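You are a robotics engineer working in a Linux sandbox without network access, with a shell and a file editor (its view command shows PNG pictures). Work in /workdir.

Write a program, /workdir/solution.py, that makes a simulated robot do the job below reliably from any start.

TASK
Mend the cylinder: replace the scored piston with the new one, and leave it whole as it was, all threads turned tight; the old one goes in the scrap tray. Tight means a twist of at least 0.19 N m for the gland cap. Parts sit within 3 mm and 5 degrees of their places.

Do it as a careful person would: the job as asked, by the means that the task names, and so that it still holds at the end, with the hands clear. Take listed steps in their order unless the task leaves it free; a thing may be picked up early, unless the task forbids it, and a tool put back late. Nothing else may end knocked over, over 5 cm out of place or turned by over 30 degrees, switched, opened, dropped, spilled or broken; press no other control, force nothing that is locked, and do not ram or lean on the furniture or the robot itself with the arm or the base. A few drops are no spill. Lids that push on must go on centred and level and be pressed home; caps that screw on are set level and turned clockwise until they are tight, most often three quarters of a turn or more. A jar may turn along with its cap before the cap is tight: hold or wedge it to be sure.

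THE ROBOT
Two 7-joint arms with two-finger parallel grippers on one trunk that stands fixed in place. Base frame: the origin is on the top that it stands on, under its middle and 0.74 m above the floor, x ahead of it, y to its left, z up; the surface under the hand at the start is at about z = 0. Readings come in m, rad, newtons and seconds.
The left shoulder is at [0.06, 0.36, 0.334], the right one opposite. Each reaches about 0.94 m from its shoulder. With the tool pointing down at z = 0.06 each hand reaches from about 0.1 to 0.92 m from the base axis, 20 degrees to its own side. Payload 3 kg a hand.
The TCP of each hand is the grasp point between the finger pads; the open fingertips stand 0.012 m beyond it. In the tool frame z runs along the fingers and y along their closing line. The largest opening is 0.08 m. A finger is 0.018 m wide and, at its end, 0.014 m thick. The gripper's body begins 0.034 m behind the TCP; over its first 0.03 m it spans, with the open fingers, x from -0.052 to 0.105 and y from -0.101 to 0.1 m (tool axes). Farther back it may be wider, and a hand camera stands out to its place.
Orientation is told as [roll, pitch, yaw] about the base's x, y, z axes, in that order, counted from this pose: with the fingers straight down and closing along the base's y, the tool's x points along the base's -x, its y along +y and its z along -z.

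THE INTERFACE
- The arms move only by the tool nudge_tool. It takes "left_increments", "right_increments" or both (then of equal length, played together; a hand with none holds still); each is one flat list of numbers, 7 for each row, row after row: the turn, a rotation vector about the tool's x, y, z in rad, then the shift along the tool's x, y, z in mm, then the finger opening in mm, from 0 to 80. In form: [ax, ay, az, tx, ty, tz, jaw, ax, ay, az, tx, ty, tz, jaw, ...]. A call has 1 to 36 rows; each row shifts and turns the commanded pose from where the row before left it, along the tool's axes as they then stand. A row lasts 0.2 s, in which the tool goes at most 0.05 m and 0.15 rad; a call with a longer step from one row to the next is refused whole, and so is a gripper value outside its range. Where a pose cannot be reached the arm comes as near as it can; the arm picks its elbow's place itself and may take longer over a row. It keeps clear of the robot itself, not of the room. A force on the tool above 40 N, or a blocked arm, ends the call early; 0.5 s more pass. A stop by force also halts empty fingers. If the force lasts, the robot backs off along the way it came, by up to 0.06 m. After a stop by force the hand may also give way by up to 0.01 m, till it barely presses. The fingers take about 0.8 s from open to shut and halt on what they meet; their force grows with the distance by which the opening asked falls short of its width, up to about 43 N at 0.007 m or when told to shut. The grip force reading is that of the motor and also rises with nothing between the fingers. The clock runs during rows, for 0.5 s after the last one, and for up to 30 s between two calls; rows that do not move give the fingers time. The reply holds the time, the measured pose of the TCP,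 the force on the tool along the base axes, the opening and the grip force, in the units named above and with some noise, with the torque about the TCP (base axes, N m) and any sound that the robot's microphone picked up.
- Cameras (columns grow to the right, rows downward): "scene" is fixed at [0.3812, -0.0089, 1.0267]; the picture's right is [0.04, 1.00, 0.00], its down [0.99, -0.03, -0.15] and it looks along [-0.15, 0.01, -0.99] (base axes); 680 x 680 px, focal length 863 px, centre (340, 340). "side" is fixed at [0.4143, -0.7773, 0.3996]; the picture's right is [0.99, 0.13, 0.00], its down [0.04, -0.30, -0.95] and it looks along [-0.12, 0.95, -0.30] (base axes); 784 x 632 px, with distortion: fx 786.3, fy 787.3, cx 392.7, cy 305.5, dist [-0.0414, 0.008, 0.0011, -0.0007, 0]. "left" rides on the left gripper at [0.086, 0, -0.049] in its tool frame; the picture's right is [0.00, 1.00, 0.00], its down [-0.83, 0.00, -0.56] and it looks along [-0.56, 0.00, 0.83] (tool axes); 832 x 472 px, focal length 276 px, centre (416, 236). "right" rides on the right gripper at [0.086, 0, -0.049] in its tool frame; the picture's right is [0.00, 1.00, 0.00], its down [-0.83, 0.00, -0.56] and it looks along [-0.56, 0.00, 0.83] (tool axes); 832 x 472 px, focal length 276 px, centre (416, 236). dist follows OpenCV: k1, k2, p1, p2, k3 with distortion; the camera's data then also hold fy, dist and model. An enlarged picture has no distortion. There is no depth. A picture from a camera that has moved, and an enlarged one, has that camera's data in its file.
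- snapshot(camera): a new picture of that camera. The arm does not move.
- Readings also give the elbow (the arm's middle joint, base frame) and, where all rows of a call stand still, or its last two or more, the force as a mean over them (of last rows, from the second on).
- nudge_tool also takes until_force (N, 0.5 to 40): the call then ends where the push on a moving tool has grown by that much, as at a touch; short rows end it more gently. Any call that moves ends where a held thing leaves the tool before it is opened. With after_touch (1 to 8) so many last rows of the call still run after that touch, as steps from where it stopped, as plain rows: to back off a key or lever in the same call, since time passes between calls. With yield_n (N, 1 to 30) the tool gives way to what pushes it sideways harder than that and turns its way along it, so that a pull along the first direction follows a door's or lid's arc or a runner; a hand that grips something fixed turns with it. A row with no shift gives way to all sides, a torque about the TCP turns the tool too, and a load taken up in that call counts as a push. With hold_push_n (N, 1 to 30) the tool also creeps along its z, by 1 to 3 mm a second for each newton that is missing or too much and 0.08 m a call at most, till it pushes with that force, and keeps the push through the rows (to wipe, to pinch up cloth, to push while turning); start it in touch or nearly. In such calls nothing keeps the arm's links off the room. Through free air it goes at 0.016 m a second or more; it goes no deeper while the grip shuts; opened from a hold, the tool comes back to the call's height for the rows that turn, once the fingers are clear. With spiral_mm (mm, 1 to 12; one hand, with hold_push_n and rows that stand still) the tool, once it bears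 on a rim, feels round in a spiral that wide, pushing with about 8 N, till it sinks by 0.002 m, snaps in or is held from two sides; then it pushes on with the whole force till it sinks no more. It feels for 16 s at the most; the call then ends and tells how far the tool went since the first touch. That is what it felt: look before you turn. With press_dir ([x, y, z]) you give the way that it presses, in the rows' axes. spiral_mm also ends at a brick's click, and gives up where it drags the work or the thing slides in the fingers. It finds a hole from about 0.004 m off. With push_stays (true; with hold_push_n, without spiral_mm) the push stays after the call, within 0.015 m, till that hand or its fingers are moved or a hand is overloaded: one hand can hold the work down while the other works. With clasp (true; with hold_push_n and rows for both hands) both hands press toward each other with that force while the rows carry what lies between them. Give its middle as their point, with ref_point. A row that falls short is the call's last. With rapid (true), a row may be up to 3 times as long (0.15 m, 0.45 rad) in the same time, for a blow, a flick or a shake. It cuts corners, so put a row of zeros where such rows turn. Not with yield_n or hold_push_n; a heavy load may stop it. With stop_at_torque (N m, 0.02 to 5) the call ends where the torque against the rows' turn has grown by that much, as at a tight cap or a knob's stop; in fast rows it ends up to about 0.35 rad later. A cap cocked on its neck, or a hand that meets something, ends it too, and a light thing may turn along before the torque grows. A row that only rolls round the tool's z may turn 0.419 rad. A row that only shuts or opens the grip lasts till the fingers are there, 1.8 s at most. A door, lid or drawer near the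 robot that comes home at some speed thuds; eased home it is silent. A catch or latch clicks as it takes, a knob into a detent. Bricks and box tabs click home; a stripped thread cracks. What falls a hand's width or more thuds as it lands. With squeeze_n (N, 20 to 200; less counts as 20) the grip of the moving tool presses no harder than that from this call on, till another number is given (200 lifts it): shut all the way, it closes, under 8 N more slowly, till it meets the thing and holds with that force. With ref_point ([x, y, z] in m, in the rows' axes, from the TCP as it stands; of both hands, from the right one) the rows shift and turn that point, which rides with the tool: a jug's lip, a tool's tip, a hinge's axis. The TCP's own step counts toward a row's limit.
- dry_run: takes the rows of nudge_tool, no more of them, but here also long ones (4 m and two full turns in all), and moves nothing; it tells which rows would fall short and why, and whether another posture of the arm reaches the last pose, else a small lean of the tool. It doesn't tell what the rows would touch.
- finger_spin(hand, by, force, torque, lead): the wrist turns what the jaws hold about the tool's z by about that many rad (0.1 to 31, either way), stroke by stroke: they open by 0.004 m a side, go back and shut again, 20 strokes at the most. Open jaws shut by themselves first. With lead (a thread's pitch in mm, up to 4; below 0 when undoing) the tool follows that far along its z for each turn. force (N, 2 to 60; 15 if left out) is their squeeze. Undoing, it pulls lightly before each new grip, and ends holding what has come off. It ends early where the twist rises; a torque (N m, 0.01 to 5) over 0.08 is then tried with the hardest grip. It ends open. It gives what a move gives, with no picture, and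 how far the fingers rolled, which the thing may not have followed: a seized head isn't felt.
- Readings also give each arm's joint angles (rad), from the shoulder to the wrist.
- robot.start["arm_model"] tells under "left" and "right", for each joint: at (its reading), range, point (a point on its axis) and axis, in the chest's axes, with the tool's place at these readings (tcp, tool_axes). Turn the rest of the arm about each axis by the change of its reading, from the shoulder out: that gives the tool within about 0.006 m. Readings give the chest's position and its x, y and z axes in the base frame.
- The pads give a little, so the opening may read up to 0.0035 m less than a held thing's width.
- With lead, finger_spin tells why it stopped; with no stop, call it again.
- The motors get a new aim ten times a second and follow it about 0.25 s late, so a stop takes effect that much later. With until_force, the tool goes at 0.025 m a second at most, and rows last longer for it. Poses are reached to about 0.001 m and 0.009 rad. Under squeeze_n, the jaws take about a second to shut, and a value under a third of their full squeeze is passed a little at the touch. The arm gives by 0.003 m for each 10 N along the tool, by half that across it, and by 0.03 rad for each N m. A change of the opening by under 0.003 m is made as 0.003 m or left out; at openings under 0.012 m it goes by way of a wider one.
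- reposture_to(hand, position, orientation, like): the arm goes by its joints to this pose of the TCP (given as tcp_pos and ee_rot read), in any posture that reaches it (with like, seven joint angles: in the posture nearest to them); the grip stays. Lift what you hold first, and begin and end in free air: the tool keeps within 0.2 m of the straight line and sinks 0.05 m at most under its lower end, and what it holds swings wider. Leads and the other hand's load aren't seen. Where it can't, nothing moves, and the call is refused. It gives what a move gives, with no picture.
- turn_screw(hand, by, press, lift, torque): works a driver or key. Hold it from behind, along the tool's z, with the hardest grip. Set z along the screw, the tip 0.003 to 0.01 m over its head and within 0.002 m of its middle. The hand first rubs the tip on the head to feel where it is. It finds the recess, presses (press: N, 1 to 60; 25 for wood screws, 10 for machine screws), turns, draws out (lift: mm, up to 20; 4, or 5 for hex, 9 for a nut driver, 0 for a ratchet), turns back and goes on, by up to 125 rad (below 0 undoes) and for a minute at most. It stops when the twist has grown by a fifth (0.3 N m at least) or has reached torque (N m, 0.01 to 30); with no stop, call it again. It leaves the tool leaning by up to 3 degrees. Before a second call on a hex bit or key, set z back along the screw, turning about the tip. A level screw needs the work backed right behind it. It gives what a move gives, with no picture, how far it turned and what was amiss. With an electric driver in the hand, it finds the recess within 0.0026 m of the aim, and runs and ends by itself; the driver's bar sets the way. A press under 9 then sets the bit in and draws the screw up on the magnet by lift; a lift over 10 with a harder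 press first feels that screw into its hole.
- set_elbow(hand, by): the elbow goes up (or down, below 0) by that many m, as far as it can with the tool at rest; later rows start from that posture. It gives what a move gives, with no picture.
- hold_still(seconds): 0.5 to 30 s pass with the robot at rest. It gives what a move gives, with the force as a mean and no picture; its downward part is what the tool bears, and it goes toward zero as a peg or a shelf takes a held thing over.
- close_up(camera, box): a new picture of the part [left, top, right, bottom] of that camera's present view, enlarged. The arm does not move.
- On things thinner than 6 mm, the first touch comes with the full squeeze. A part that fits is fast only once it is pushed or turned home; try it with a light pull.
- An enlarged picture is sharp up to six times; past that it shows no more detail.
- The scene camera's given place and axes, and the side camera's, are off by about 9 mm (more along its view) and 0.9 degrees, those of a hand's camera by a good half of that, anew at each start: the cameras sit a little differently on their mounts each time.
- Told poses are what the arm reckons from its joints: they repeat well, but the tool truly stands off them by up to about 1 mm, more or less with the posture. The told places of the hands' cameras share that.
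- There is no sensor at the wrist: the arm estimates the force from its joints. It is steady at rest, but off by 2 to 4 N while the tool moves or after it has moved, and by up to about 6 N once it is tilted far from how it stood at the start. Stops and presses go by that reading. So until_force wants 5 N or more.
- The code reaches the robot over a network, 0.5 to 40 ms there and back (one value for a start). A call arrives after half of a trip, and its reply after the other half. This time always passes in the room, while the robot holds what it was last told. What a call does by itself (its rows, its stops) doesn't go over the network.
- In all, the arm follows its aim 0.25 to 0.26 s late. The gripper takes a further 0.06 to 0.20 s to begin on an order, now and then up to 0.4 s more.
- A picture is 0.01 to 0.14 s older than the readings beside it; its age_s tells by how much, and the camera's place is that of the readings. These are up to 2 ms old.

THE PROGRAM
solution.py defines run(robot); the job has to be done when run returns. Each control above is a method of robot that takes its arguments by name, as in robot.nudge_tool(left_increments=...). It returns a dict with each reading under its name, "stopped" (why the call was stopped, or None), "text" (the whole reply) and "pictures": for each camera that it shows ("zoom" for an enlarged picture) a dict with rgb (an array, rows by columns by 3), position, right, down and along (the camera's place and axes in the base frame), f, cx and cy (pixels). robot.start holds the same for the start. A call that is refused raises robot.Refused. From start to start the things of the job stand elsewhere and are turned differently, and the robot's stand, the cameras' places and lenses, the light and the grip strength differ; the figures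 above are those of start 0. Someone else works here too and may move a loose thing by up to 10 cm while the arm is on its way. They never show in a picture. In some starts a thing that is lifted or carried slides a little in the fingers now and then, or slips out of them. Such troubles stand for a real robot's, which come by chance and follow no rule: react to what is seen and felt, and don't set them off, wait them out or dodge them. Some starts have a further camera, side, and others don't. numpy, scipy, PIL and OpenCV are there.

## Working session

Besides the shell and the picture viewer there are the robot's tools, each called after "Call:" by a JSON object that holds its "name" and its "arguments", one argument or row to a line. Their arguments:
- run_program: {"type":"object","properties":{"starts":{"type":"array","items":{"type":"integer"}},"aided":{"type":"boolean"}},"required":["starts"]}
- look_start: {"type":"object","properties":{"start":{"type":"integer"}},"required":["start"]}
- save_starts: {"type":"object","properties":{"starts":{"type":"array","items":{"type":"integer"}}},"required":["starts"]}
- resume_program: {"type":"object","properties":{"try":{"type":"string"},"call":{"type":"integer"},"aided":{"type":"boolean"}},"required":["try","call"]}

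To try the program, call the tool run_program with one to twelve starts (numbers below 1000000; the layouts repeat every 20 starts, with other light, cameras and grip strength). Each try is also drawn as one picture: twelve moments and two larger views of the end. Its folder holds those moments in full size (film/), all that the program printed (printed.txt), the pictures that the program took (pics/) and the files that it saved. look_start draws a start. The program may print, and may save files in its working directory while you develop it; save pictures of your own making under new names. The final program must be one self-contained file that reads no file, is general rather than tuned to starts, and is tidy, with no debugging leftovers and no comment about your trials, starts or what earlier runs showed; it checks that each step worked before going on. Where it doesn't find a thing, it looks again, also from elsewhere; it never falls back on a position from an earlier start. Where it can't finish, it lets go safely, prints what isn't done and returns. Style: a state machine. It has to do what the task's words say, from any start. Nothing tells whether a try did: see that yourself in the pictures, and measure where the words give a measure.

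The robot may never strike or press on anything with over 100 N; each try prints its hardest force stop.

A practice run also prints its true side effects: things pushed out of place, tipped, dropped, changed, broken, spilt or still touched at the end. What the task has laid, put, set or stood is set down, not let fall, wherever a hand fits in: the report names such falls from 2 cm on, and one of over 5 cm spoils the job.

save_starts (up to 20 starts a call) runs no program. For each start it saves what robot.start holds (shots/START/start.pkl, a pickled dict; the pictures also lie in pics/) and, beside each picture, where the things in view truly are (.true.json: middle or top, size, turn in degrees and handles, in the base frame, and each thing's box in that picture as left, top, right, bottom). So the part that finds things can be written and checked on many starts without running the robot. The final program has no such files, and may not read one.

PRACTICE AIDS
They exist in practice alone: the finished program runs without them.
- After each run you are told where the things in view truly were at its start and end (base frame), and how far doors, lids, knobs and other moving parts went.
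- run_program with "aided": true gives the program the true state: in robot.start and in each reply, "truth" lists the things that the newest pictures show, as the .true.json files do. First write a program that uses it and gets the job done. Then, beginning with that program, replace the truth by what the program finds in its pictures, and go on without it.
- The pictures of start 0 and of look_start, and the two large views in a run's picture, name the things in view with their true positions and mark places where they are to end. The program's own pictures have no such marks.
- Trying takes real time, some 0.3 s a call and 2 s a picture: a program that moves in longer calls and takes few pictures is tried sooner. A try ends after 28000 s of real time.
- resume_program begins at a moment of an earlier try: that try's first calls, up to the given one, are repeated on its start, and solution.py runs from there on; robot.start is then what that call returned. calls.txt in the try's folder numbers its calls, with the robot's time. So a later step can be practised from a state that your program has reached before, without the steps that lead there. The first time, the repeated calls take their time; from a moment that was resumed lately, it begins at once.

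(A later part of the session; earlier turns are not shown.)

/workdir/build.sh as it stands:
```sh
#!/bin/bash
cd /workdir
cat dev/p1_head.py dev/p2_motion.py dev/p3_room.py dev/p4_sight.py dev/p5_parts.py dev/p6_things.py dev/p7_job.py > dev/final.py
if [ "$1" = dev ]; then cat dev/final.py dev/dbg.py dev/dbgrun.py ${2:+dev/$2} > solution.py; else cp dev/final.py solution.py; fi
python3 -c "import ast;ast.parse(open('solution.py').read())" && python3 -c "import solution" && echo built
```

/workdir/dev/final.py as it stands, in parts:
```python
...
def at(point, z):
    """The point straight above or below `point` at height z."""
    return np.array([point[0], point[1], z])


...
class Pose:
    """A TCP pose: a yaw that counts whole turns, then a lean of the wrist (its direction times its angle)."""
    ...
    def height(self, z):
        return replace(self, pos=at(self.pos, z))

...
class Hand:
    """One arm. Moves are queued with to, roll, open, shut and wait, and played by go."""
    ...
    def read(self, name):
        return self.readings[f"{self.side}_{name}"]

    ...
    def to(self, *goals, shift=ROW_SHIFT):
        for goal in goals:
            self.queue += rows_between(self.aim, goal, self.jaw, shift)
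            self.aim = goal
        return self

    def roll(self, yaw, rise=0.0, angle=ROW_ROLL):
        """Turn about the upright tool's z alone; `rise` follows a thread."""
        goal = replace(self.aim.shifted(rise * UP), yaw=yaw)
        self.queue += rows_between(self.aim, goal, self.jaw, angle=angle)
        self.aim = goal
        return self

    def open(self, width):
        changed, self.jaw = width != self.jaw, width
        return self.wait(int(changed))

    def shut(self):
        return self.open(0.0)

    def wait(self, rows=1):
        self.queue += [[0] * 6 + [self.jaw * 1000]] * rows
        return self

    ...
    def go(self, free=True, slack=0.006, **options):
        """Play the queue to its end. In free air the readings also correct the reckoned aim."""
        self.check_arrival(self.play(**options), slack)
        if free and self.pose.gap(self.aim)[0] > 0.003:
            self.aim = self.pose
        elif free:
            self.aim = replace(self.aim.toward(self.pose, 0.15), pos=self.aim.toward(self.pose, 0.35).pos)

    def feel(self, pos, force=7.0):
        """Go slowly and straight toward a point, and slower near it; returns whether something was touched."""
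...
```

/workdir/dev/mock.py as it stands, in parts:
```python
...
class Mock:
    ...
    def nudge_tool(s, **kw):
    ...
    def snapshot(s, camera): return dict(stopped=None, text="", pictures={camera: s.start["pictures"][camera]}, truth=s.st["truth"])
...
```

Call:
{"name": "run_program", "arguments": {
  "starts": [312,313,314,315,316,317,318,319,320,324,328,333]
}}

```text
start 312: the program ran to its end; ended at 221 s after 124 calls; force stops 0; side effects: none; picture: runs/029_start312/film.png
truly, at the start (base frame, m): new piston middle [0.446, -0.182, 0.047], turned 90.0 degrees; gland cap middle [0.335, -0.05, 0.087], turned -90.0 degrees; scored piston middle [0.335, -0.05, 0.073], turned -90.0 degrees; scrap tray top [0.37, 0.17, 0.004], turned -90.0 degrees; leaflet middle [0.631, -0.156, 0.133], turned -97.0 degrees; scrap tray middle [0.37, 0.17, 0.018], turned -90.0 degrees
truly, at the end (base frame, m): new piston middle [0.335, -0.05, 0.073], turned 91.0 degrees; gland cap middle [0.335, -0.05, 0.087], turned -35.0 degrees; scored piston middle [0.37, 0.173, 0.051], turned -90.0 degrees; scrap tray top [0.37, 0.17, 0.004], turned -90.0 degrees; scrap tray middle [0.37, 0.17, 0.018], turned -90.0 degrees; leaflet middle [0.631, -0.156, 0.133], turned -97.0 degrees
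The cap is down and bears a twist of 0.70 N m.
Done: the new piston is in, the cap is tight and the scored piston is in the scrap tray.

start 313: the program ran to its end; ended at 232 s after 133 calls; force stops 0; side effects: none; picture: runs/029_start313/film.png
truly, at the start (base frame, m): new piston middle [0.23, -0.202, 0.047], turned 123.0 degrees; gland cap middle [0.335, -0.05, 0.087], turned -90.0 degrees; scored piston middle [0.335, -0.05, 0.073], turned -90.0 degrees; scrap tray top [0.37, 0.17, 0.004], turned -90.0 degrees; leaflet middle [0.513, -0.179, 0.133], turned -92.0 degrees; scrap tray middle [0.37, 0.17, 0.018], turned -90.0 degrees
truly, at the end (base frame, m): new piston middle [0.335, -0.05, 0.073], turned 124.0 degrees; gland cap middle [0.335, -0.05, 0.087], turned -60.0 degrees; scored piston middle [0.374, 0.174, 0.051], turned -90.0 degrees; scrap tray top [0.37, 0.17, 0.004], turned -90.0 degrees; leaflet middle [0.513, -0.179, 0.133], turned -92.0 degrees; scrap tray middle [0.37, 0.17, 0.018], turned -90.0 degrees
The cap is down and bears a twist of 0.65 N m.
Done: the new piston is in, the cap is tight and the scored piston is in the scrap tray.

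start 314: the program ran to its end; ended at 226 s after 131 calls; force stops 0; side effects: none; picture: runs/029_start314/film.png
truly, at the start (base frame, m): new piston middle [0.249, -0.195, 0.047], turned 17.0 degrees; gland cap middle [0.235, -0.1, 0.087], turned -90.0 degrees; scored piston middle [0.235, -0.1, 0.073], turned -90.0 degrees; scrap tray top [0.27, 0.12, 0.004], turned -90.0 degrees; leaflet middle [0.521, -0.02, 0.133], turned -83.0 degrees; scrap tray middle [0.27, 0.12, 0.018], turned -90.0 degrees
truly, at the end (base frame, m): new piston middle [0.235, -0.1, 0.073], turned 16.0 degrees; gland cap middle [0.235, -0.1, 0.087], turned -54.0 degrees; scored piston middle [0.272, 0.125, 0.051], turned -90.0 degrees; scrap tray top [0.27, 0.12, 0.004], turned -90.0 degrees; leaflet middle [0.521, -0.02, 0.133], turned -83.0 degrees; scrap tray middle [0.27, 0.12, 0.018], turned -90.0 degrees
The cap is down and bears a twist of 0.48 N m.
Done: the new piston is in, the cap is tight and the scored piston is in the scrap tray.

start 315: the program ran to its end; ended at 224 s after 129 calls; force stops 0; side effects: none; picture: runs/029_start315/film.png
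truly, at the start (base frame, m): new piston middle [0.406, -0.198, 0.047], turned 57.0 degrees; gland cap middle [0.335, -0.05, 0.087], turned -90.0 degrees; scored piston middle [0.335, -0.05, 0.073], turned -90.0 degrees; scrap tray top [0.37, 0.17, 0.004], turned -90.0 degrees; leaflet middle [0.639, 0.047, 0.133], turned -103.0 degrees; scrap tray middle [0.37, 0.17, 0.018], turned -90.0 degrees
truly, at the end (base frame, m): new piston middle [0.335, -0.05, 0.073], turned 57.0 degrees; gland cap middle [0.335, -0.05, 0.087], turned -57.0 degrees; scored piston middle [0.373, 0.173, 0.051], turned -90.0 degrees; scrap tray top [0.37, 0.17, 0.004], turned -90.0 degrees; scrap tray middle [0.37, 0.17, 0.018], turned -90.0 degrees; leaflet middle [0.639, 0.047, 0.133], turned -103.0 degrees
The cap is down and bears a twist of 0.54 N m.
Done: the new piston is in, the cap is tight and the scored piston is in the scrap tray.

start 316: the program ran to its end; ended at 259 s after 146 calls; force stops 0; side effects: none; picture: runs/029_start316/film.png
truly, at the start (base frame, m): new piston middle [0.364, -0.177, 0.047], turned 0.0 degrees; gland cap middle [0.335, -0.05, 0.087], turned -90.0 degrees; scored piston middle [0.335, -0.05, 0.073], turned -90.0 degrees; scrap tray top [0.37, 0.17, 0.004], turned -90.0 degrees; leaflet middle [0.626, 0.064, 0.133], turned -87.0 degrees; scrap tray middle [0.37, 0.17, 0.018], turned -90.0 degrees
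truly, at the end (base frame, m): new piston middle [0.335, -0.05, 0.073], turned 1.0 degrees; gland cap middle [0.335, -0.05, 0.087], turned -135.0 degrees; scored piston middle [0.372, 0.174, 0.051], turned -90.0 degrees; scrap tray top [0.37, 0.17, 0.004], turned -90.0 degrees; scrap tray middle [0.37, 0.17, 0.018], turned -90.0 degrees; leaflet middle [0.626, 0.064, 0.133], turned -87.0 degrees
TAKE: stopped in row 5 (left hand): the held thing left the tool; the commanded pose is now the measured one
The cap is down and bears a twist of 0.61 N m.
Done: the new piston is in, the cap is tight and the scored piston is in the scrap tray.

start 317: the program ran to its end; ended at 218 s after 123 calls; force stops 0; side effects: none; picture: runs/029_start317/film.png
truly, at the start (base frame, m): new piston middle [0.36, -0.187, 0.047], turned 54.0 degrees; gland cap middle [0.335, -0.05, 0.087], turned -90.0 degrees; scored piston middle [0.335, -0.05, 0.073], turned -90.0 degrees; scrap tray top [0.37, 0.17, 0.004], turned -90.0 degrees; leaflet middle [0.643, -0.144, 0.133], turned -79.0 degrees; scrap tray middle [0.37, 0.17, 0.018], turned -90.0 degrees
truly, at the end (base frame, m): new piston middle [0.335, -0.05, 0.073], turned 55.0 degrees; gland cap middle [0.335, -0.05, 0.087], turned -65.0 degrees; scored piston middle [0.372, 0.173, 0.051], turned -90.0 degrees; scrap tray top [0.37, 0.17, 0.004], turned -90.0 degrees; scrap tray middle [0.37, 0.17, 0.018], turned -90.0 degrees
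The cap is down and bears a twist of 0.50 N m.
Done: the new piston is in, the cap is tight and the scored piston is in the scrap tray.

start 318: the program ran to its end; ended at 359 s after 202 calls; force stops 2, the hardest at 40 N; side effects: none; picture: runs/029_start318/film.png
truly, at the start (base frame, m): new piston middle [0.449, -0.025, 0.047], turned -172.0 degrees; gland cap middle [0.335, 0.0, 0.087], turned -90.0 degrees; scored piston middle [0.335, 0.0, 0.073], turned -90.0 degrees; scrap tray top [0.37, 0.22, 0.004], turned -90.0 degrees; leaflet middle [0.609, -0.077, 0.133], turned -87.0 degrees; scrap tray middle [0.37, 0.22, 0.018], turned -90.0 degrees
truly, at the end (base frame, m): new piston middle [0.335, 0.0, 0.073], turned -171.0 degrees; gland cap middle [0.335, 0.0, 0.087], turned -34.0 degrees; scored piston middle [0.372, 0.22, 0.051], turned -91.0 degrees; scrap tray top [0.37, 0.22, 0.004], turned -90.0 degrees; leaflet middle [0.609, -0.077, 0.133], turned -87.0 degrees; scrap tray middle [0.37, 0.22, 0.018], turned -90.0 degrees
UNSCREW: stopped in row 1 (left hand): the force on the tool passed its limit at 40 N (the readings are from after the stop); the commanded pose is now the measured one
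TAKE: the gland cap is not where it was
The cap is down and bears a twist of 0.60 N m.
Done: the new piston is in, the cap is tight and the scored piston is in the scrap tray.

start 319: the program ran to its end; ended at 241 s after 144 calls; force stops 0; side effects: none; picture: runs/029_start319/film.png
truly, at the start (base frame, m): new piston middle [0.313, -0.15, 0.047], turned -23.0 degrees; gland cap middle [0.335, 0.0, 0.087], turned -90.0 degrees; scored piston middle [0.335, 0.0, 0.073], turned -90.0 degrees; scrap tray top [0.37, 0.22, 0.004], turned -90.0 degrees; leaflet middle [0.605, 0.057, 0.133], turned -82.0 degrees; scrap tray middle [0.37, 0.22, 0.018], turned -90.0 degrees
truly, at the end (base frame, m): new piston middle [0.335, 0.0, 0.073], turned -23.0 degrees; gland cap middle [0.335, 0.0, 0.087], turned -53.0 degrees; scored piston middle [0.37, 0.223, 0.051], turned -90.0 degrees; scrap tray top [0.37, 0.22, 0.004], turned -90.0 degrees; leaflet middle [0.605, 0.057, 0.133], turned -82.0 degrees; scrap tray middle [0.37, 0.22, 0.018], turned -90.0 degrees
TAKE: the gland cap is not where it was
The cap is down and bears a twist of 0.44 N m.
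Done: the new piston is in, the cap is tight and the scored piston is in the scrap tray.

start 320: the program ran to its end; ended at 229 s after 133 calls; force stops 0; side effects: none; picture: runs/029_start320/film.png
truly, at the start (base frame, m): new piston middle [0.381, -0.172, 0.047], turned 179.0 degrees; gland cap middle [0.285, 0.0, 0.087], turned -90.0 degrees; scored piston middle [0.285, 0.0, 0.073], turned -90.0 degrees; scrap tray top [0.32, 0.22, 0.004], turned -90.0 degrees; leaflet middle [0.601, -0.064, 0.133], turned -71.0 degrees; scrap tray middle [0.32, 0.22, 0.018], turned -90.0 degrees
truly, at the end (base frame, m): new piston middle [0.285, 0.0, 0.073], turned 179.0 degrees; gland cap middle [0.285, 0.0, 0.087], turned -30.0 degrees; scored piston middle [0.339, 0.193, 0.051], turned -90.0 degrees; scrap tray top [0.32, 0.22, 0.004], turned -90.0 degrees; leaflet middle [0.601, -0.064, 0.133], turned -71.0 degrees; scrap tray middle [0.32, 0.22, 0.018], turned -90.0 degrees
The cap is down and bears a twist of 0.90 N m.
Done: the new piston is in, the cap is tight and the scored piston is in the scrap tray.

start 324: the program ran to its end; ended at 248 s after 169 calls; force stops 0; side effects: none; picture: runs/029_start324/film.png
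truly, at the start (base frame, m): new piston middle [0.174, -0.254, 0.047], turned -82.0 degrees; gland cap middle [0.285, -0.1, 0.087], turned -90.0 degrees; scored piston middle [0.285, -0.1, 0.073], turned -90.0 degrees; scrap tray top [0.32, 0.12, 0.004], turned -90.0 degrees; leaflet middle [0.555, -0.104, 0.133], turned -77.0 degrees; scrap tray middle [0.32, 0.12, 0.018], turned -90.0 degrees
truly, at the end (base frame, m): new piston middle [0.285, -0.1, 0.073], turned -81.0 degrees; gland cap middle [0.285, -0.1, 0.087], turned -80.0 degrees; scored piston middle [0.32, 0.124, 0.051], turned -89.0 degrees; scrap tray top [0.32, 0.12, 0.004], turned -90.0 degrees; leaflet middle [0.555, -0.104, 0.133], turned -77.0 degrees; scrap tray middle [0.32, 0.12, 0.018], turned -90.0 degrees
TAKE: stopped in row 5 (left hand): the held thing left the tool; the commanded pose is now the measured one
The cap is down and bears a twist of 0.54 N m.
Done: the new piston is in, the cap is tight and the scored piston is in the scrap tray.

start 328: the program ran to its end; ended at 252 s after 140 calls; force stops 0; side effects: none; picture: runs/029_start328/film.png
truly, at the start (base frame, m): new piston middle [0.373, -0.07, 0.047], turned 2.0 degrees; gland cap middle [0.285, 0.05, 0.087], turned -90.0 degrees; scored piston middle [0.285, 0.05, 0.073], turned -90.0 degrees; scrap tray top [0.32, 0.27, 0.004], turned -90.0 degrees; leaflet middle [0.556, 0.114, 0.133], turned -90.0 degrees; scrap tray middle [0.32, 0.27, 0.018], turned -90.0 degrees
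truly, at the end (base frame, m): new piston middle [0.285, 0.05, 0.073], turned 4.0 degrees; gland cap middle [0.285, 0.05, 0.087], turned -38.0 degrees; scored piston middle [0.341, 0.241, 0.051], turned -90.0 degrees; scrap tray top [0.32, 0.27, 0.004], turned -90.0 degrees; leaflet middle [0.556, 0.114, 0.133], turned -90.0 degrees
TAKE: the gland cap is not where it was
The cap is down and bears a twist of 0.66 N m.
Done: the new piston is in, the cap is tight and the scored piston is in the scrap tray.

start 333: the program ran to its end; ended at 226 s after 129 calls; force stops 0; side effects: none; picture: runs/029_start333/film.png
truly, at the start (base frame, m): new piston middle [0.23, -0.202, 0.047], turned 123.0 degrees; gland cap middle [0.335, -0.05, 0.087], turned -90.0 degrees; scored piston middle [0.335, -0.05, 0.073], turned -90.0 degrees; scrap tray top [0.37, 0.17, 0.004], turned -90.0 degrees; leaflet middle [0.513, -0.179, 0.133], turned -92.0 degrees; scrap tray middle [0.37, 0.17, 0.018], turned -90.0 degrees
truly, at the end (base frame, m): new piston middle [0.335, -0.05, 0.073], turned 124.0 degrees; gland cap middle [0.335, -0.05, 0.087], turned -66.0 degrees; scored piston middle [0.373, 0.173, 0.051], turned -91.0 degrees; scrap tray top [0.37, 0.17, 0.004], turned -90.0 degrees; leaflet middle [0.513, -0.179, 0.133], turned -92.0 degrees; scrap tray middle [0.37, 0.17, 0.018], turned -90.0 degrees
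The cap is down and bears a twist of 0.63 N m.
Done: the new piston is in, the cap is tight and the scored piston is in the scrap tray.
```

```bash
cd /workdir; cp solution.py dev/clean_029.py; sed -n 1,60p runs/029_start318/calls.txt | tr '\n' ';'; echo; sed -n 1,45p runs/029_start319/calls.txt | tr '\n' ';'; ls runs/029_start318/pics | grep png | tr '\n' ' '
```

```text
1 3.4 s nudge_tool;2 5.9 s nudge_tool;3 6.0 s snapshot;4 6.1 s close_up;5 8.7 s nudge_tool;6 10.1 s nudge_tool;7 10.1 s snapshot;8 10.2 s close_up;9 12.9 s nudge_tool;10 12.9 s snapshot;11 13.0 s close_up;12 13.4 s snapshot;13 13.5 s close_up;14 21.2 s nudge_tool;15 21.2 s snapshot;16 21.3 s close_up;17 21.8 s close_up;18 21.9 s close_up;19 22.0 s close_up;20 22.1 s close_up;21 22.3 s close_up;22 31.7 s dry_run;23 33.4 s nudge_tool;24 33.4 s snapshot;25 33.5 s close_up;26 35.9 s nudge_tool;27 36.0 s snapshot;28 36.0 s close_up;29 39.5 s nudge_tool;30 45.1 s nudge_tool;31 46.7 s nudge_tool;32 49.9 s nudge_tool;33 54.0 s nudge_tool;34 55.5 s nudge_tool;35 58.6 s nudge_tool;36 62.6 s nudge_tool;37 64.2 s nudge_tool;38 67.4 s nudge_tool;39 71.5 s nudge_tool;40 72.5 s nudge_tool;41 73.9 s nudge_tool;42 75.5 s nudge_tool;43 82.2 s nudge_tool;44 82.2 s snapshot;45 82.3 s close_up;46 82.7 s close_up;47 82.8 s close_up;48 82.9 s close_up;49 83.0 s close_up;50 83.1 s close_up;51 92.9 s dry_run;52 94.5 s nudge_tool;53 94.5 s snapshot;54 94.6 s close_up;55 94.7 s close_up;56 94.8 s close_up;57 94.9 s close_up;58 95.0 s close_up;59 106.7 s dry_run;60 109.8 s nudge_tool;
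1 3.3 s nudge_tool;2 5.9 s nudge_tool;3 5.9 s snapshot;4 6.0 s close_up;5 8.7 s nudge_tool;6 10.1 s nudge_tool;7 10.1 s snapshot;8 10.2 s close_up;9 13.1 s nudge_tool;10 13.1 s snapshot;11 13.2 s close_up;12 13.7 s snapshot;13 13.8 s close_up;14 21.5 s nudge_tool;15 21.5 s snapshot;16 21.6 s close_up;17 22.0 s close_up;18 24.2 s nudge_tool;19 24.2 s snapshot;20 24.3 s close_up;21 27.8 s nudge_tool;22 33.3 s nudge_tool;23 34.8 s nudge_tool;24 38.0 s nudge_tool;25 41.8 s nudge_tool;26 43.2 s nudge_tool;27 46.3 s nudge_tool;28 49.9 s nudge_tool;29 51.3 s nudge_tool;30 54.5 s nudge_tool;31 58.0 s nudge_tool;32 59.6 s nudge_tool;33 62.8 s nudge_tool;34 64.5 s nudge_tool;35 65.6 s nudge_tool;36 66.3 s dry_run;37 69.0 s nudge_tool;38 69.0 s snapshot;39 70.2 s nudge_tool;40 74.7 s nudge_tool;41 77.6 s nudge_tool;42 80.3 s nudge_tool;43 80.4 s snapshot;44 80.4 s close_up;45 80.9 s close_up;000_left.png 000_right.png 000_scene.png 000_side.png 004_left.png 005_zoom.png 008_left.png 009_zoom.png 012_left.png 013_zoom.png 014_left.png 015_zoom.png 018_left.png 019_zoom.png 020_zoom.png 021_zoom.png 022_zoom.png 023_zoom.png 024_zoom.png 028_left.png 029_zoom.png 031_left.png 032_zoom.png 054_left.png 055_zoom.png 056_zoom.png 057_zoom.png 058_zoom.png 059_zoom.png 060_zoom.png 064_left.png 065_zoom.png 066_zoom.png 067_zoom.png 068_zoom.png 069_zoom.png 073_left.png 074_zoom.png 077_left.png 078_zoom.png 089_left.png 095_left.png 096_zoom.png 097_zoom.png 098_zoom.png 099_zoom.png 100_zoom.png 101_zoom.png 102_zoom.png 104_zoom.png 108_left.png 109_zoom.png 110_zoom.png 111_zoom.png 112_zoom.png 113_zoom.png 117_left.png 118_zoom.png 128_left.png 134_left.png 135_zoom.png 136_zoom.png 137_zoom.png 138_zoom.png 139_zoom.png 140_zoom.png 141_zoom.png 142_zoom.png 146_left.png 147_zoom.png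 148_zoom.png 149_zoom.png 150_zoom.png 151_zoom.png 155_left.png 156_zoom.png 159_left.png 160_zoom.png 174_left.png 175_zoom.png 176_zoom.png 177_zoom.png 180_left.png 181_zoom.png 186_left.png 187_zoom.png 188_zoom.png 189_zoom.png 192_left.png 193_zoom.png 205_left.png 206_zoom.png 227_left.png 228_zoom.png 230_left.png 231_zoom.png 232_zoom.png 
```

View /workdir/runs/029_start318/film.png

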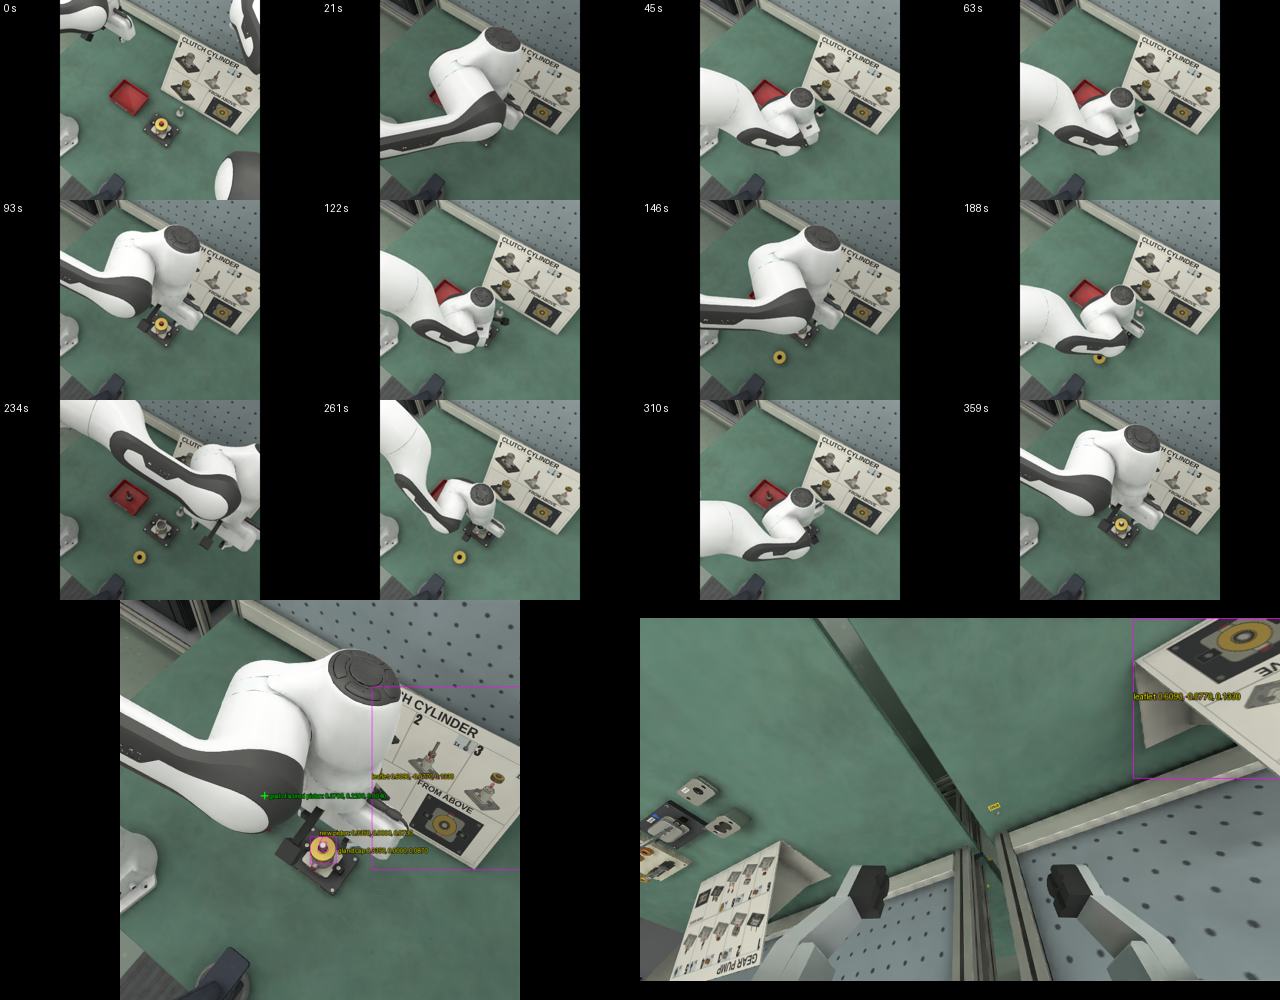

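```bash
cd /workdir; cat > solution.py <<'E'
def show(tag, r):
    print(tag, {k: r.get(k) for k in ("t", "left_tcp_pos", "left_ee_rot", "left_wrist_force", "left_torque", "left_opening", "left_gripper_force", "left_joint angles", "stopped")})
    for t in r.get("truth", []):
        if t["name"] in ("gland cap", "new piston"): print("   ", t["name"], t.get("centre"), t.get("yaw"), t.get("tilt"))
def run(robot):
    show("start", robot.start)
    show("snap", robot.snapshot(camera="left"))
    show("shut", robot.nudge_tool(left_increments=[0]*7, squeeze_n=200))
    show("snap", robot.snapshot(camera="left"))
E
```

```text
(no output)
```

Call:
{"name": "resume_program", "arguments": {
  "try": "029_start318",
  "call": 39,
  "aided": true
}}

```text
start 318: the program ran to its end; ended at 73 s after 3 calls; force stops 1, the hardest at 40 N; side effects: cc gland is still touched; picture: runs/030_start318/film.png
truly, at the start (base frame, m): new piston middle [0.449, -0.025, 0.047], turned -172.0 degrees; gland cap middle [0.335, 0.0, 0.087], turned -90.0 degrees; scored piston middle [0.335, 0.0, 0.073], turned -90.0 degrees; scrap tray top [0.37, 0.22, 0.004], turned -90.0 degrees; leaflet middle [0.609, -0.077, 0.133], turned -87.0 degrees; scrap tray middle [0.37, 0.22, 0.018], turned -90.0 degrees
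truly, at the end (base frame, m): new piston middle [0.449, -0.025, 0.047], turned -172.0 degrees; gland cap middle [0.335, 0.0, 0.091], turned 66.0 degrees; scored piston middle [0.335, 0.0, 0.073], turned -90.0 degrees; scrap tray top [0.37, 0.22, 0.004], turned -90.0 degrees; scrap tray middle [0.37, 0.22, 0.018], turned -90.0 degrees; leaflet middle [0.609, -0.077, 0.133], turned -87.0 degrees
start {'t': 71.5, 'left_tcp_pos': [0.3336, 0.0007, 0.0931], 'left_ee_rot': [-0.002, 0.0, 2.688], 'left_wrist_force': [-1.3, -0.2, -2.0], 'left_torque': [-0.06, 0.04, 0.02], 'left_opening': 0.0653, 'left_gripper_force': 0.1, 'left_joint angles': [-1.386, -0.298, 2.386, 2.536, 0.497, 0.433, -3.032], 'stopped': None}
    new piston [0.449, -0.025, 0.047] -172.0 0
    gland cap [0.335, 0.0, 0.091] 66.0 0
snap {'t': None, 'left_tcp_pos': None, 'left_ee_rot': None, 'left_wrist_force': None, 'left_torque': None, 'left_opening': None, 'left_gripper_force': None, 'left_joint angles': None, 'stopped': None}
    new piston [0.449, -0.025, 0.047] -172.0 0
    gland cap [0.335, 0.0, 0.091] 66.0 0
shut {'t': 72.5, 'left_tcp_pos': [0.3333, 0.0, 0.0932], 'left_ee_rot': [-0.002, 0.0, 2.696], 'left_wrist_force': [-0.3, 0.3, 0.1], 'left_torque': [-0.08, 0.15, 0.05], 'left_opening': 0.0545, 'left_gripper_force': 44.5, 'left_joint angles': [-1.384, -0.3, 2.384, 2.534, 0.499, 0.435, -3.023], 'stopped': 'stopped in row 1 (left hand): the force on the tool passed its limit at 40 N (the readings are from after the stop); the commanded pose is now the measured one'}
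    new piston [0.449, -0.025, 0.047] -172.0 0
    gland cap [0.335, 0.0, 0.091] 66.0 0
snap {'t': None, 'left_tcp_pos': None, 'left_ee_rot': None, 'left_wrist_force': None, 'left_torque': None, 'left_opening': None, 'left_gripper_force': None, 'left_joint angles': None, 'stopped': None}
    new piston [0.449, -0.025, 0.047] -172.0 0
    gland cap [0.335, 0.0, 0.091] 66.0 0
```

```bash
cd /workdir; cp dev/clean_029.py solution.py; cat >> solution.py <<'E'


def run(robot):
    def cap():
        return next(t for t in robot.snapshot(camera="left")["truth"] if t["name"] == "gland cap")
    hand = Hand(robot, "left")
    c = np.array(cap()["centre"])
    hand.to(Pose(at(c, 0.2), 1.0), Pose(at(c, 0.15), 1.0)).open(0.07).wait(2).go()
    hand.feel(at(c, 0.09))
    hand.wait(4).go(free=False); zero = hand.read("torque")[2]
    hand.shut().wait(3).go(free=False, squeeze_n=30)
    out = [(round(hand.read("torque")[2] - zero, 2), cap()["yaw"])]
    for _ in range(7):
        hand.roll(hand.aim.yaw - 0.012).wait(3).go(free=False)
        out.append((round(hand.read("torque")[2] - zero, 2), cap()["yaw"]))
    print("twist, true cap angle:", out)
    hand.open(0.07).wait(3).to(hand.aim.height(0.2)).go()
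E
for s in 319 314; do tail -1 runs/029_start$s/calls.txt; done
```

```text
144 241.4 s close_up
131 225.7 s close_up
```

Call:
{"name": "resume_program", "arguments": {
  "try": "029_start319",
  "call": 141,
  "aided": true
}}

```text
start 319: the program ran to its end; ended at 266 s after 21 calls; force stops 0; side effects: none; picture: runs/031_start319/film.png
truly, at the start (base frame, m): new piston middle [0.313, -0.15, 0.047], turned -23.0 degrees; gland cap middle [0.335, 0.0, 0.087], turned -90.0 degrees; scored piston middle [0.335, 0.0, 0.073], turned -90.0 degrees; scrap tray top [0.37, 0.22, 0.004], turned -90.0 degrees; leaflet middle [0.605, 0.057, 0.133], turned -82.0 degrees; scrap tray middle [0.37, 0.22, 0.018], turned -90.0 degrees
truly, at the end (base frame, m): new piston middle [0.335, 0.0, 0.073], turned -23.0 degrees; gland cap middle [0.335, 0.0, 0.087], turned -53.0 degrees; scored piston middle [0.37, 0.223, 0.051], turned -90.0 degrees; leaflet middle [0.605, 0.057, 0.133], turned -82.0 degrees; scrap tray middle [0.37, 0.22, 0.018], turned -90.0 degrees
twist, true cap angle: [(0.0, -53.0), (0.26, -53.0), (0.48, -53.0), (0.77, -53.0), (0.85, -53.0), (0.85, -53.0), (1.03, -53.0), (0.94, -53.0)]
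```

Call:
{"name": "resume_program", "arguments": {
  "try": "029_start314",
  "call": 128,
  "aided": true
}}

```text
start 314: the program ran to its end; ended at 249 s after 21 calls; force stops 0; side effects: none; picture: runs/032_start314/film.png
truly, at the start (base frame, m): new piston middle [0.249, -0.195, 0.047], turned 17.0 degrees; gland cap middle [0.235, -0.1, 0.087], turned -90.0 degrees; scored piston middle [0.235, -0.1, 0.073], turned -90.0 degrees; scrap tray top [0.27, 0.12, 0.004], turned -90.0 degrees; leaflet middle [0.521, -0.02, 0.133], turned -83.0 degrees; scrap tray middle [0.27, 0.12, 0.018], turned -90.0 degrees
truly, at the end (base frame, m): new piston middle [0.235, -0.1, 0.073], turned 16.0 degrees; gland cap middle [0.235, -0.1, 0.087], turned -54.0 degrees; scored piston middle [0.272, 0.125, 0.051], turned -90.0 degrees; scrap tray top [0.27, 0.12, 0.004], turned -90.0 degrees; scrap tray middle [0.27, 0.12, 0.018], turned -90.0 degrees; leaflet middle [0.521, -0.02, 0.133], turned -83.0 degrees
twist, true cap angle: [(-0.01, -54.0), (0.57, -54.0), (0.8, -54.0), (0.93, -54.0), (0.91, -54.0), (0.96, -54.0), (1.1, -54.0), (1.03, -54.0)]
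```

```bash
cd /workdir; ./build.sh; cmp solution.py dev/clean_029.py && echo same
```

```text
built
same
```

Call:
{"name": "run_program", "arguments": {
  "starts": [4001,4002,4003,4005,4006,4007,4009,4010,4011,4018,4024,4034]
}}

```text
start 4001: the program ran to its end; ended at 250 s after 150 calls; force stops 0; side effects: none; picture: runs/033_start4001/film.png
truly, at the start (base frame, m): new piston middle [0.256, -0.097, 0.047], turned 63.0 degrees; gland cap middle [0.335, 0.0, 0.087], turned -90.0 degrees; scored piston middle [0.335, 0.0, 0.073], turned -90.0 degrees; scrap tray top [0.37, 0.22, 0.004], turned -90.0 degrees; leaflet middle [0.623, -0.053, 0.133], turned -101.0 degrees; scrap tray middle [0.37, 0.22, 0.018], turned -90.0 degrees
truly, at the end (base frame, m): new piston middle [0.335, 0.0, 0.073], turned 63.0 degrees; gland cap middle [0.335, 0.0, 0.087], turned -64.0 degrees; scored piston middle [0.369, 0.222, 0.051], turned -91.0 degrees; scrap tray top [0.37, 0.22, 0.004], turned -90.0 degrees; leaflet middle [0.623, -0.053, 0.133], turned -101.0 degrees; scrap tray middle [0.37, 0.22, 0.018], turned -90.0 degrees
The cap is down and bears a twist of 0.45 N m.
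Done: the new piston is in, the cap is tight and the scored piston is in the scrap tray.

start 4002: the program ran to its end; ended at 253 s after 148 calls; force stops 0; side effects: none; picture: runs/033_start4002/film.png
truly, at the start (base frame, m): new piston middle [0.226, -0.187, 0.047], turned -146.0 degrees; gland cap middle [0.285, 0.0, 0.087], turned -90.0 degrees; scored piston middle [0.285, 0.0, 0.073], turned -90.0 degrees; scrap tray top [0.32, 0.22, 0.004], turned -90.0 degrees; leaflet middle [0.557, -0.1, 0.133], turned -107.0 degrees; scrap tray middle [0.32, 0.22, 0.018], turned -90.0 degrees
truly, at the end (base frame, m): new piston middle [0.285, 0.0, 0.073], turned -146.0 degrees; gland cap middle [0.285, 0.0, 0.087], turned -141.0 degrees; scored piston middle [0.339, 0.194, 0.051], turned -90.0 degrees; scrap tray top [0.32, 0.22, 0.004], turned -90.0 degrees; leaflet middle [0.557, -0.1, 0.133], turned -107.0 degrees; scrap tray middle [0.32, 0.22, 0.018], turned -90.0 degrees
The cap is down and bears a twist of 0.64 N m.
Done: the new piston is in, the cap is tight and the scored piston is in the scrap tray.

start 4003: the program ran to its end; ended at 490 s after 324 calls; force stops 0; side effects: none; picture: runs/033_start4003/film.png
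truly, at the start (base frame, m): new piston middle [0.276, -0.196, 0.047], turned 123.0 degrees; gland cap middle [0.335, -0.05, 0.087], turned -90.0 degrees; scored piston middle [0.335, -0.05, 0.073], turned -90.0 degrees; scrap tray top [0.37, 0.17, 0.004], turned -90.0 degrees; leaflet middle [0.594, -0.019, 0.133], turned -75.0 degrees; scrap tray middle [0.37, 0.17, 0.018], turned -90.0 degrees
truly, at the end (base frame, m): new piston middle [0.335, -0.05, 0.073], turned -74.0 degrees; gland cap middle [0.335, -0.05, 0.087], turned -64.0 degrees; scored piston middle [0.376, 0.173, 0.051], turned -91.0 degrees; scrap tray top [0.37, 0.17, 0.004], turned -90.0 degrees; leaflet middle [0.594, -0.019, 0.133], turned -75.0 degrees; scrap tray middle [0.37, 0.17, 0.018], turned -90.0 degrees
TAKE: stopped in row 5 (left hand): the held thing left the tool; the commanded pose is now the measured one
PUT_DOWN: stopped in row 23 (left hand): the held thing left the tool; the commanded pose is now the measured one
The cap is down and bears a twist of 0.64 N m.
Done: the new piston is in, the cap is tight and the scored piston is in the scrap tray.

start 4005: the program ran to its end; ended at 521 s after 287 calls; force stops 0; side effects: none; picture: runs/033_start4005/film.png
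truly, at the start (base frame, m): new piston middle [0.34, -0.274, 0.047], turned -86.0 degrees; gland cap middle [0.235, -0.1, 0.087], turned -90.0 degrees; scored piston middle [0.235, -0.1, 0.073], turned -90.0 degrees; scrap tray top [0.27, 0.12, 0.004], turned -90.0 degrees; leaflet middle [0.54, -0.179, 0.133], turned -99.0 degrees
truly, at the end (base frame, m): new piston middle [0.235, -0.1, 0.073], turned -84.0 degrees; gland cap middle [0.235, -0.1, 0.087], turned -95.0 degrees; scored piston middle [0.274, 0.123, 0.051], turned -91.0 degrees; scrap tray top [0.27, 0.12, 0.004], turned -90.0 degrees; scrap tray middle [0.27, 0.12, 0.018], turned -90.0 degrees; leaflet middle [0.54, -0.179, 0.133], turned -99.0 degrees
TAKE: stopped in row 8 (left hand): the held thing left the tool; the commanded pose is now the measured one
TAKE: the hand has no way to get there with the gland cap
TAKE: the hand has no way to get there with the gland cap
PUT_DOWN: stopped in row 31 (left hand): the arm was blocked (hand on something outside); the commanded pose is now the measured one
TAKE: stopped in row 5 (left hand): the held thing left the tool; the commanded pose is now the measured one
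The cap is down and bears a twist of 0.60 N m.
Done: the new piston is in, the cap is tight and the scored piston is in the scrap tray.

start 4006: the program ran to its end; ended at 252 s after 135 calls; force stops 0; side effects: none; picture: runs/033_start4006/film.png
truly, at the start (base frame, m): new piston middle [0.286, -0.237, 0.047], turned -153.0 degrees; gland cap middle [0.285, 0.0, 0.087], turned -90.0 degrees; scored piston middle [0.285, 0.0, 0.073], turned -90.0 degrees; scrap tray top [0.32, 0.22, 0.004], turned -90.0 degrees; leaflet middle [0.6, 0.05, 0.133], turned -106.0 degrees; scrap tray middle [0.32, 0.22, 0.018], turned -90.0 degrees
truly, at the end (base frame, m): new piston middle [0.285, 0.0, 0.073], turned -153.0 degrees; gland cap middle [0.285, 0.0, 0.087], turned -47.0 degrees; scored piston middle [0.34, 0.192, 0.051], turned -91.0 degrees; scrap tray top [0.32, 0.22, 0.004], turned -90.0 degrees; leaflet middle [0.6, 0.05, 0.133], turned -106.0 degrees; scrap tray middle [0.32, 0.22, 0.018], turned -90.0 degrees
The cap is down and bears a twist of 0.49 N m.
Done: the new piston is in, the cap is tight and the scored piston is in the scrap tray.

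start 4007: the program ran to its end; ended at 328 s after 195 calls; force stops 0; side effects: none; picture: runs/033_start4007/film.png
truly, at the start (base frame, m): new piston middle [0.313, -0.177, 0.047], turned 158.0 degrees; gland cap middle [0.335, -0.05, 0.087], turned -90.0 degrees; scored piston middle [0.335, -0.05, 0.073], turned -90.0 degrees; scrap tray top [0.37, 0.17, 0.004], turned -90.0 degrees; leaflet middle [0.644, 0.017, 0.133], turned -92.0 degrees; scrap tray middle [0.37, 0.17, 0.018], turned -90.0 degrees
truly, at the end (base frame, m): new piston middle [0.335, -0.05, 0.073], turned 158.0 degrees; gland cap middle [0.335, -0.05, 0.087], turned -57.0 degrees; scored piston middle [0.373, 0.174, 0.051], turned -90.0 degrees; scrap tray top [0.37, 0.17, 0.004], turned -90.0 degrees; scrap tray middle [0.37, 0.17, 0.018], turned -90.0 degrees; leaflet middle [0.644, 0.017, 0.133], turned -92.0 degrees
TAKE: the gland cap is not where it was
TAKE: the gland cap is not where it was
TAKE: the gland cap is not where it was
TAKE: the gland cap is not where it was
The cap is down and bears a twist of 0.70 N m.
Done: the new piston is in, the cap is tight and the scored piston is in the scrap tray.

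start 4009: the program ran to its end; ended at 224 s after 125 calls; force stops 0; side effects: none; picture: runs/033_start4009/film.png
truly, at the start (base frame, m): new piston middle [0.363, -0.161, 0.047], turned 96.0 degrees; gland cap middle [0.335, -0.05, 0.087], turned -90.0 degrees; scored piston middle [0.335, -0.05, 0.073], turned -90.0 degrees; scrap tray top [0.37, 0.17, 0.004], turned -90.0 degrees; leaflet middle [0.593, -0.168, 0.133], turned -93.0 degrees; scrap tray middle [0.37, 0.17, 0.018], turned -90.0 degrees
truly, at the end (base frame, m): new piston middle [0.335, -0.05, 0.073], turned 96.0 degrees; gland cap middle [0.335, -0.05, 0.087], turned -35.0 degrees; scored piston middle [0.372, 0.174, 0.051], turned -90.0 degrees; scrap tray top [0.37, 0.17, 0.004], turned -90.0 degrees; scrap tray middle [0.37, 0.17, 0.018], turned -90.0 degrees; leaflet middle [0.593, -0.168, 0.133], turned -93.0 degrees
The cap is down and bears a twist of 0.74 N m.
Done: the new piston is in, the cap is tight and the scored piston is in the scrap tray.

start 4010: the program ran to its end; ended at 266 s after 161 calls; force stops 0; side effects: none; picture: runs/033_start4010/film.png
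truly, at the start (base frame, m): new piston middle [0.415, -0.124, 0.047], turned 164.0 degrees; gland cap middle [0.335, -0.05, 0.087], turned -90.0 degrees; scored piston middle [0.335, -0.05, 0.073], turned -90.0 degrees; scrap tray top [0.37, 0.17, 0.004], turned -90.0 degrees; leaflet middle [0.594, 0.007, 0.133], turned -83.0 degrees; scrap tray middle [0.37, 0.17, 0.018], turned -90.0 degrees
truly, at the end (base frame, m): new piston middle [0.335, -0.05, 0.073], turned 164.0 degrees; gland cap middle [0.335, -0.05, 0.087], turned -33.0 degrees; scored piston middle [0.368, 0.173, 0.051], turned -90.0 degrees; scrap tray top [0.37, 0.17, 0.004], turned -90.0 degrees; leaflet middle [0.594, 0.007, 0.133], turned -83.0 degrees; scrap tray middle [0.37, 0.17, 0.018], turned -90.0 degrees
TAKE: the gland cap is not where it was
The cap is down and bears a twist of 0.39 N m.
Done: the new piston is in, the cap is tight and the scored piston is in the scrap tray.

start 4011: the program ran to its end; ended at 223 s after 124 calls; force stops 0; side effects: none; picture: runs/033_start4011/film.png
truly, at the start (base frame, m): new piston middle [0.38, -0.256, 0.047], turned -132.0 degrees; gland cap middle [0.285, -0.1, 0.087], turned -90.0 degrees; scored piston middle [0.285, -0.1, 0.073], turned -90.0 degrees; scrap tray top [0.32, 0.12, 0.004], turned -90.0 degrees; leaflet middle [0.576, -0.061, 0.133], turned -103.0 degrees; scrap tray middle [0.32, 0.12, 0.018], turned -90.0 degrees
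truly, at the end (base frame, m): new piston middle [0.285, -0.1, 0.073], turned -131.0 degrees; gland cap middle [0.285, -0.1, 0.087], turned -81.0 degrees; scored piston middle [0.324, 0.124, 0.051], turned -90.0 degrees; scrap tray top [0.32, 0.12, 0.004], turned -90.0 degrees; scrap tray middle [0.32, 0.12, 0.018], turned -90.0 degrees; leaflet middle [0.576, -0.061, 0.133], turned -103.0 degrees
The cap is down and bears a twist of 1.02 N m.
Done: the new piston is in, the cap is tight and the scored piston is in the scrap tray.

start 4018: the program ran to its end; ended at 222 s after 130 calls; force stops 0; side effects: none; picture: runs/033_start4018/film.png
truly, at the start (base frame, m): new piston middle [0.449, -0.025, 0.047], turned -172.0 degrees; gland cap middle [0.335, 0.0, 0.087], turned -90.0 degrees; scored piston middle [0.335, 0.0, 0.073], turned -90.0 degrees; scrap tray top [0.37, 0.22, 0.004], turned -90.0 degrees; leaflet middle [0.609, -0.077, 0.133], turned -87.0 degrees; scrap tray middle [0.37, 0.22, 0.018], turned -90.0 degrees
truly, at the end (base frame, m): new piston middle [0.335, 0.0, 0.073], turned -171.0 degrees; gland cap middle [0.335, 0.0, 0.087], turned -72.0 degrees; scored piston middle [0.373, 0.222, 0.051], turned -90.0 degrees; scrap tray top [0.37, 0.22, 0.004], turned -90.0 degrees; leaflet middle [0.609, -0.077, 0.133], turned -87.0 degrees; scrap tray middle [0.37, 0.22, 0.018], turned -90.0 degrees
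The cap is down and bears a twist of 0.39 N m.
Done: the new piston is in, the cap is tight and the scored piston is in the scrap tray.

start 4024: the program ran to its end; ended at 218 s after 150 calls; force stops 0; side effects: none; picture: runs/033_start4024/film.png
truly, at the start (base frame, m): new piston middle [0.174, -0.254, 0.047], turned -82.0 degrees; gland cap middle [0.285, -0.1, 0.087], turned -90.0 degrees; scored piston middle [0.285, -0.1, 0.073], turned -90.0 degrees; scrap tray top [0.32, 0.12, 0.004], turned -90.0 degrees; leaflet middle [0.555, -0.104, 0.133], turned -77.0 degrees; scrap tray middle [0.32, 0.12, 0.018], turned -90.0 degrees
truly, at the end (base frame, m): new piston middle [0.285, -0.1, 0.073], turned -81.0 degrees; gland cap middle [0.285, -0.1, 0.087], turned -67.0 degrees; scored piston middle [0.321, 0.124, 0.051], turned -90.0 degrees; scrap tray top [0.32, 0.12, 0.004], turned -90.0 degrees; leaflet middle [0.555, -0.104, 0.133], turned -77.0 degrees; scrap tray middle [0.32, 0.12, 0.018], turned -90.0 degrees
The cap is down and bears a twist of 0.78 N m.
Done: the new piston is in, the cap is tight and the scored piston is in the scrap tray.

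start 4034: the program ran to its end; ended at 225 s after 126 calls; force stops 0; side effects: none; picture: runs/033_start4034/film.png
truly, at the start (base frame, m): new piston middle [0.249, -0.195, 0.047], turned 17.0 degrees; gland cap middle [0.235, -0.1, 0.087], turned -90.0 degrees; scored piston middle [0.235, -0.1, 0.073], turned -90.0 degrees; scrap tray top [0.27, 0.12, 0.004], turned -90.0 degrees; leaflet middle [0.521, -0.02, 0.133], turned -83.0 degrees; scrap tray middle [0.27, 0.12, 0.018], turned -90.0 degrees
truly, at the end (base frame, m): new piston middle [0.235, -0.1, 0.073], turned 15.0 degrees; gland cap middle [0.235, -0.1, 0.087], turned -53.0 degrees; scored piston middle [0.273, 0.124, 0.051], turned -91.0 degrees; scrap tray top [0.27, 0.12, 0.004], turned -90.0 degrees; leaflet middle [0.521, -0.02, 0.133], turned -83.0 degrees; scrap tray middle [0.27, 0.12, 0.018], turned -90.0 degrees
The cap is down and bears a twist of 0.74 N m.
Done: the new piston is in, the cap is tight and the scored piston is in the scrap tray.
```

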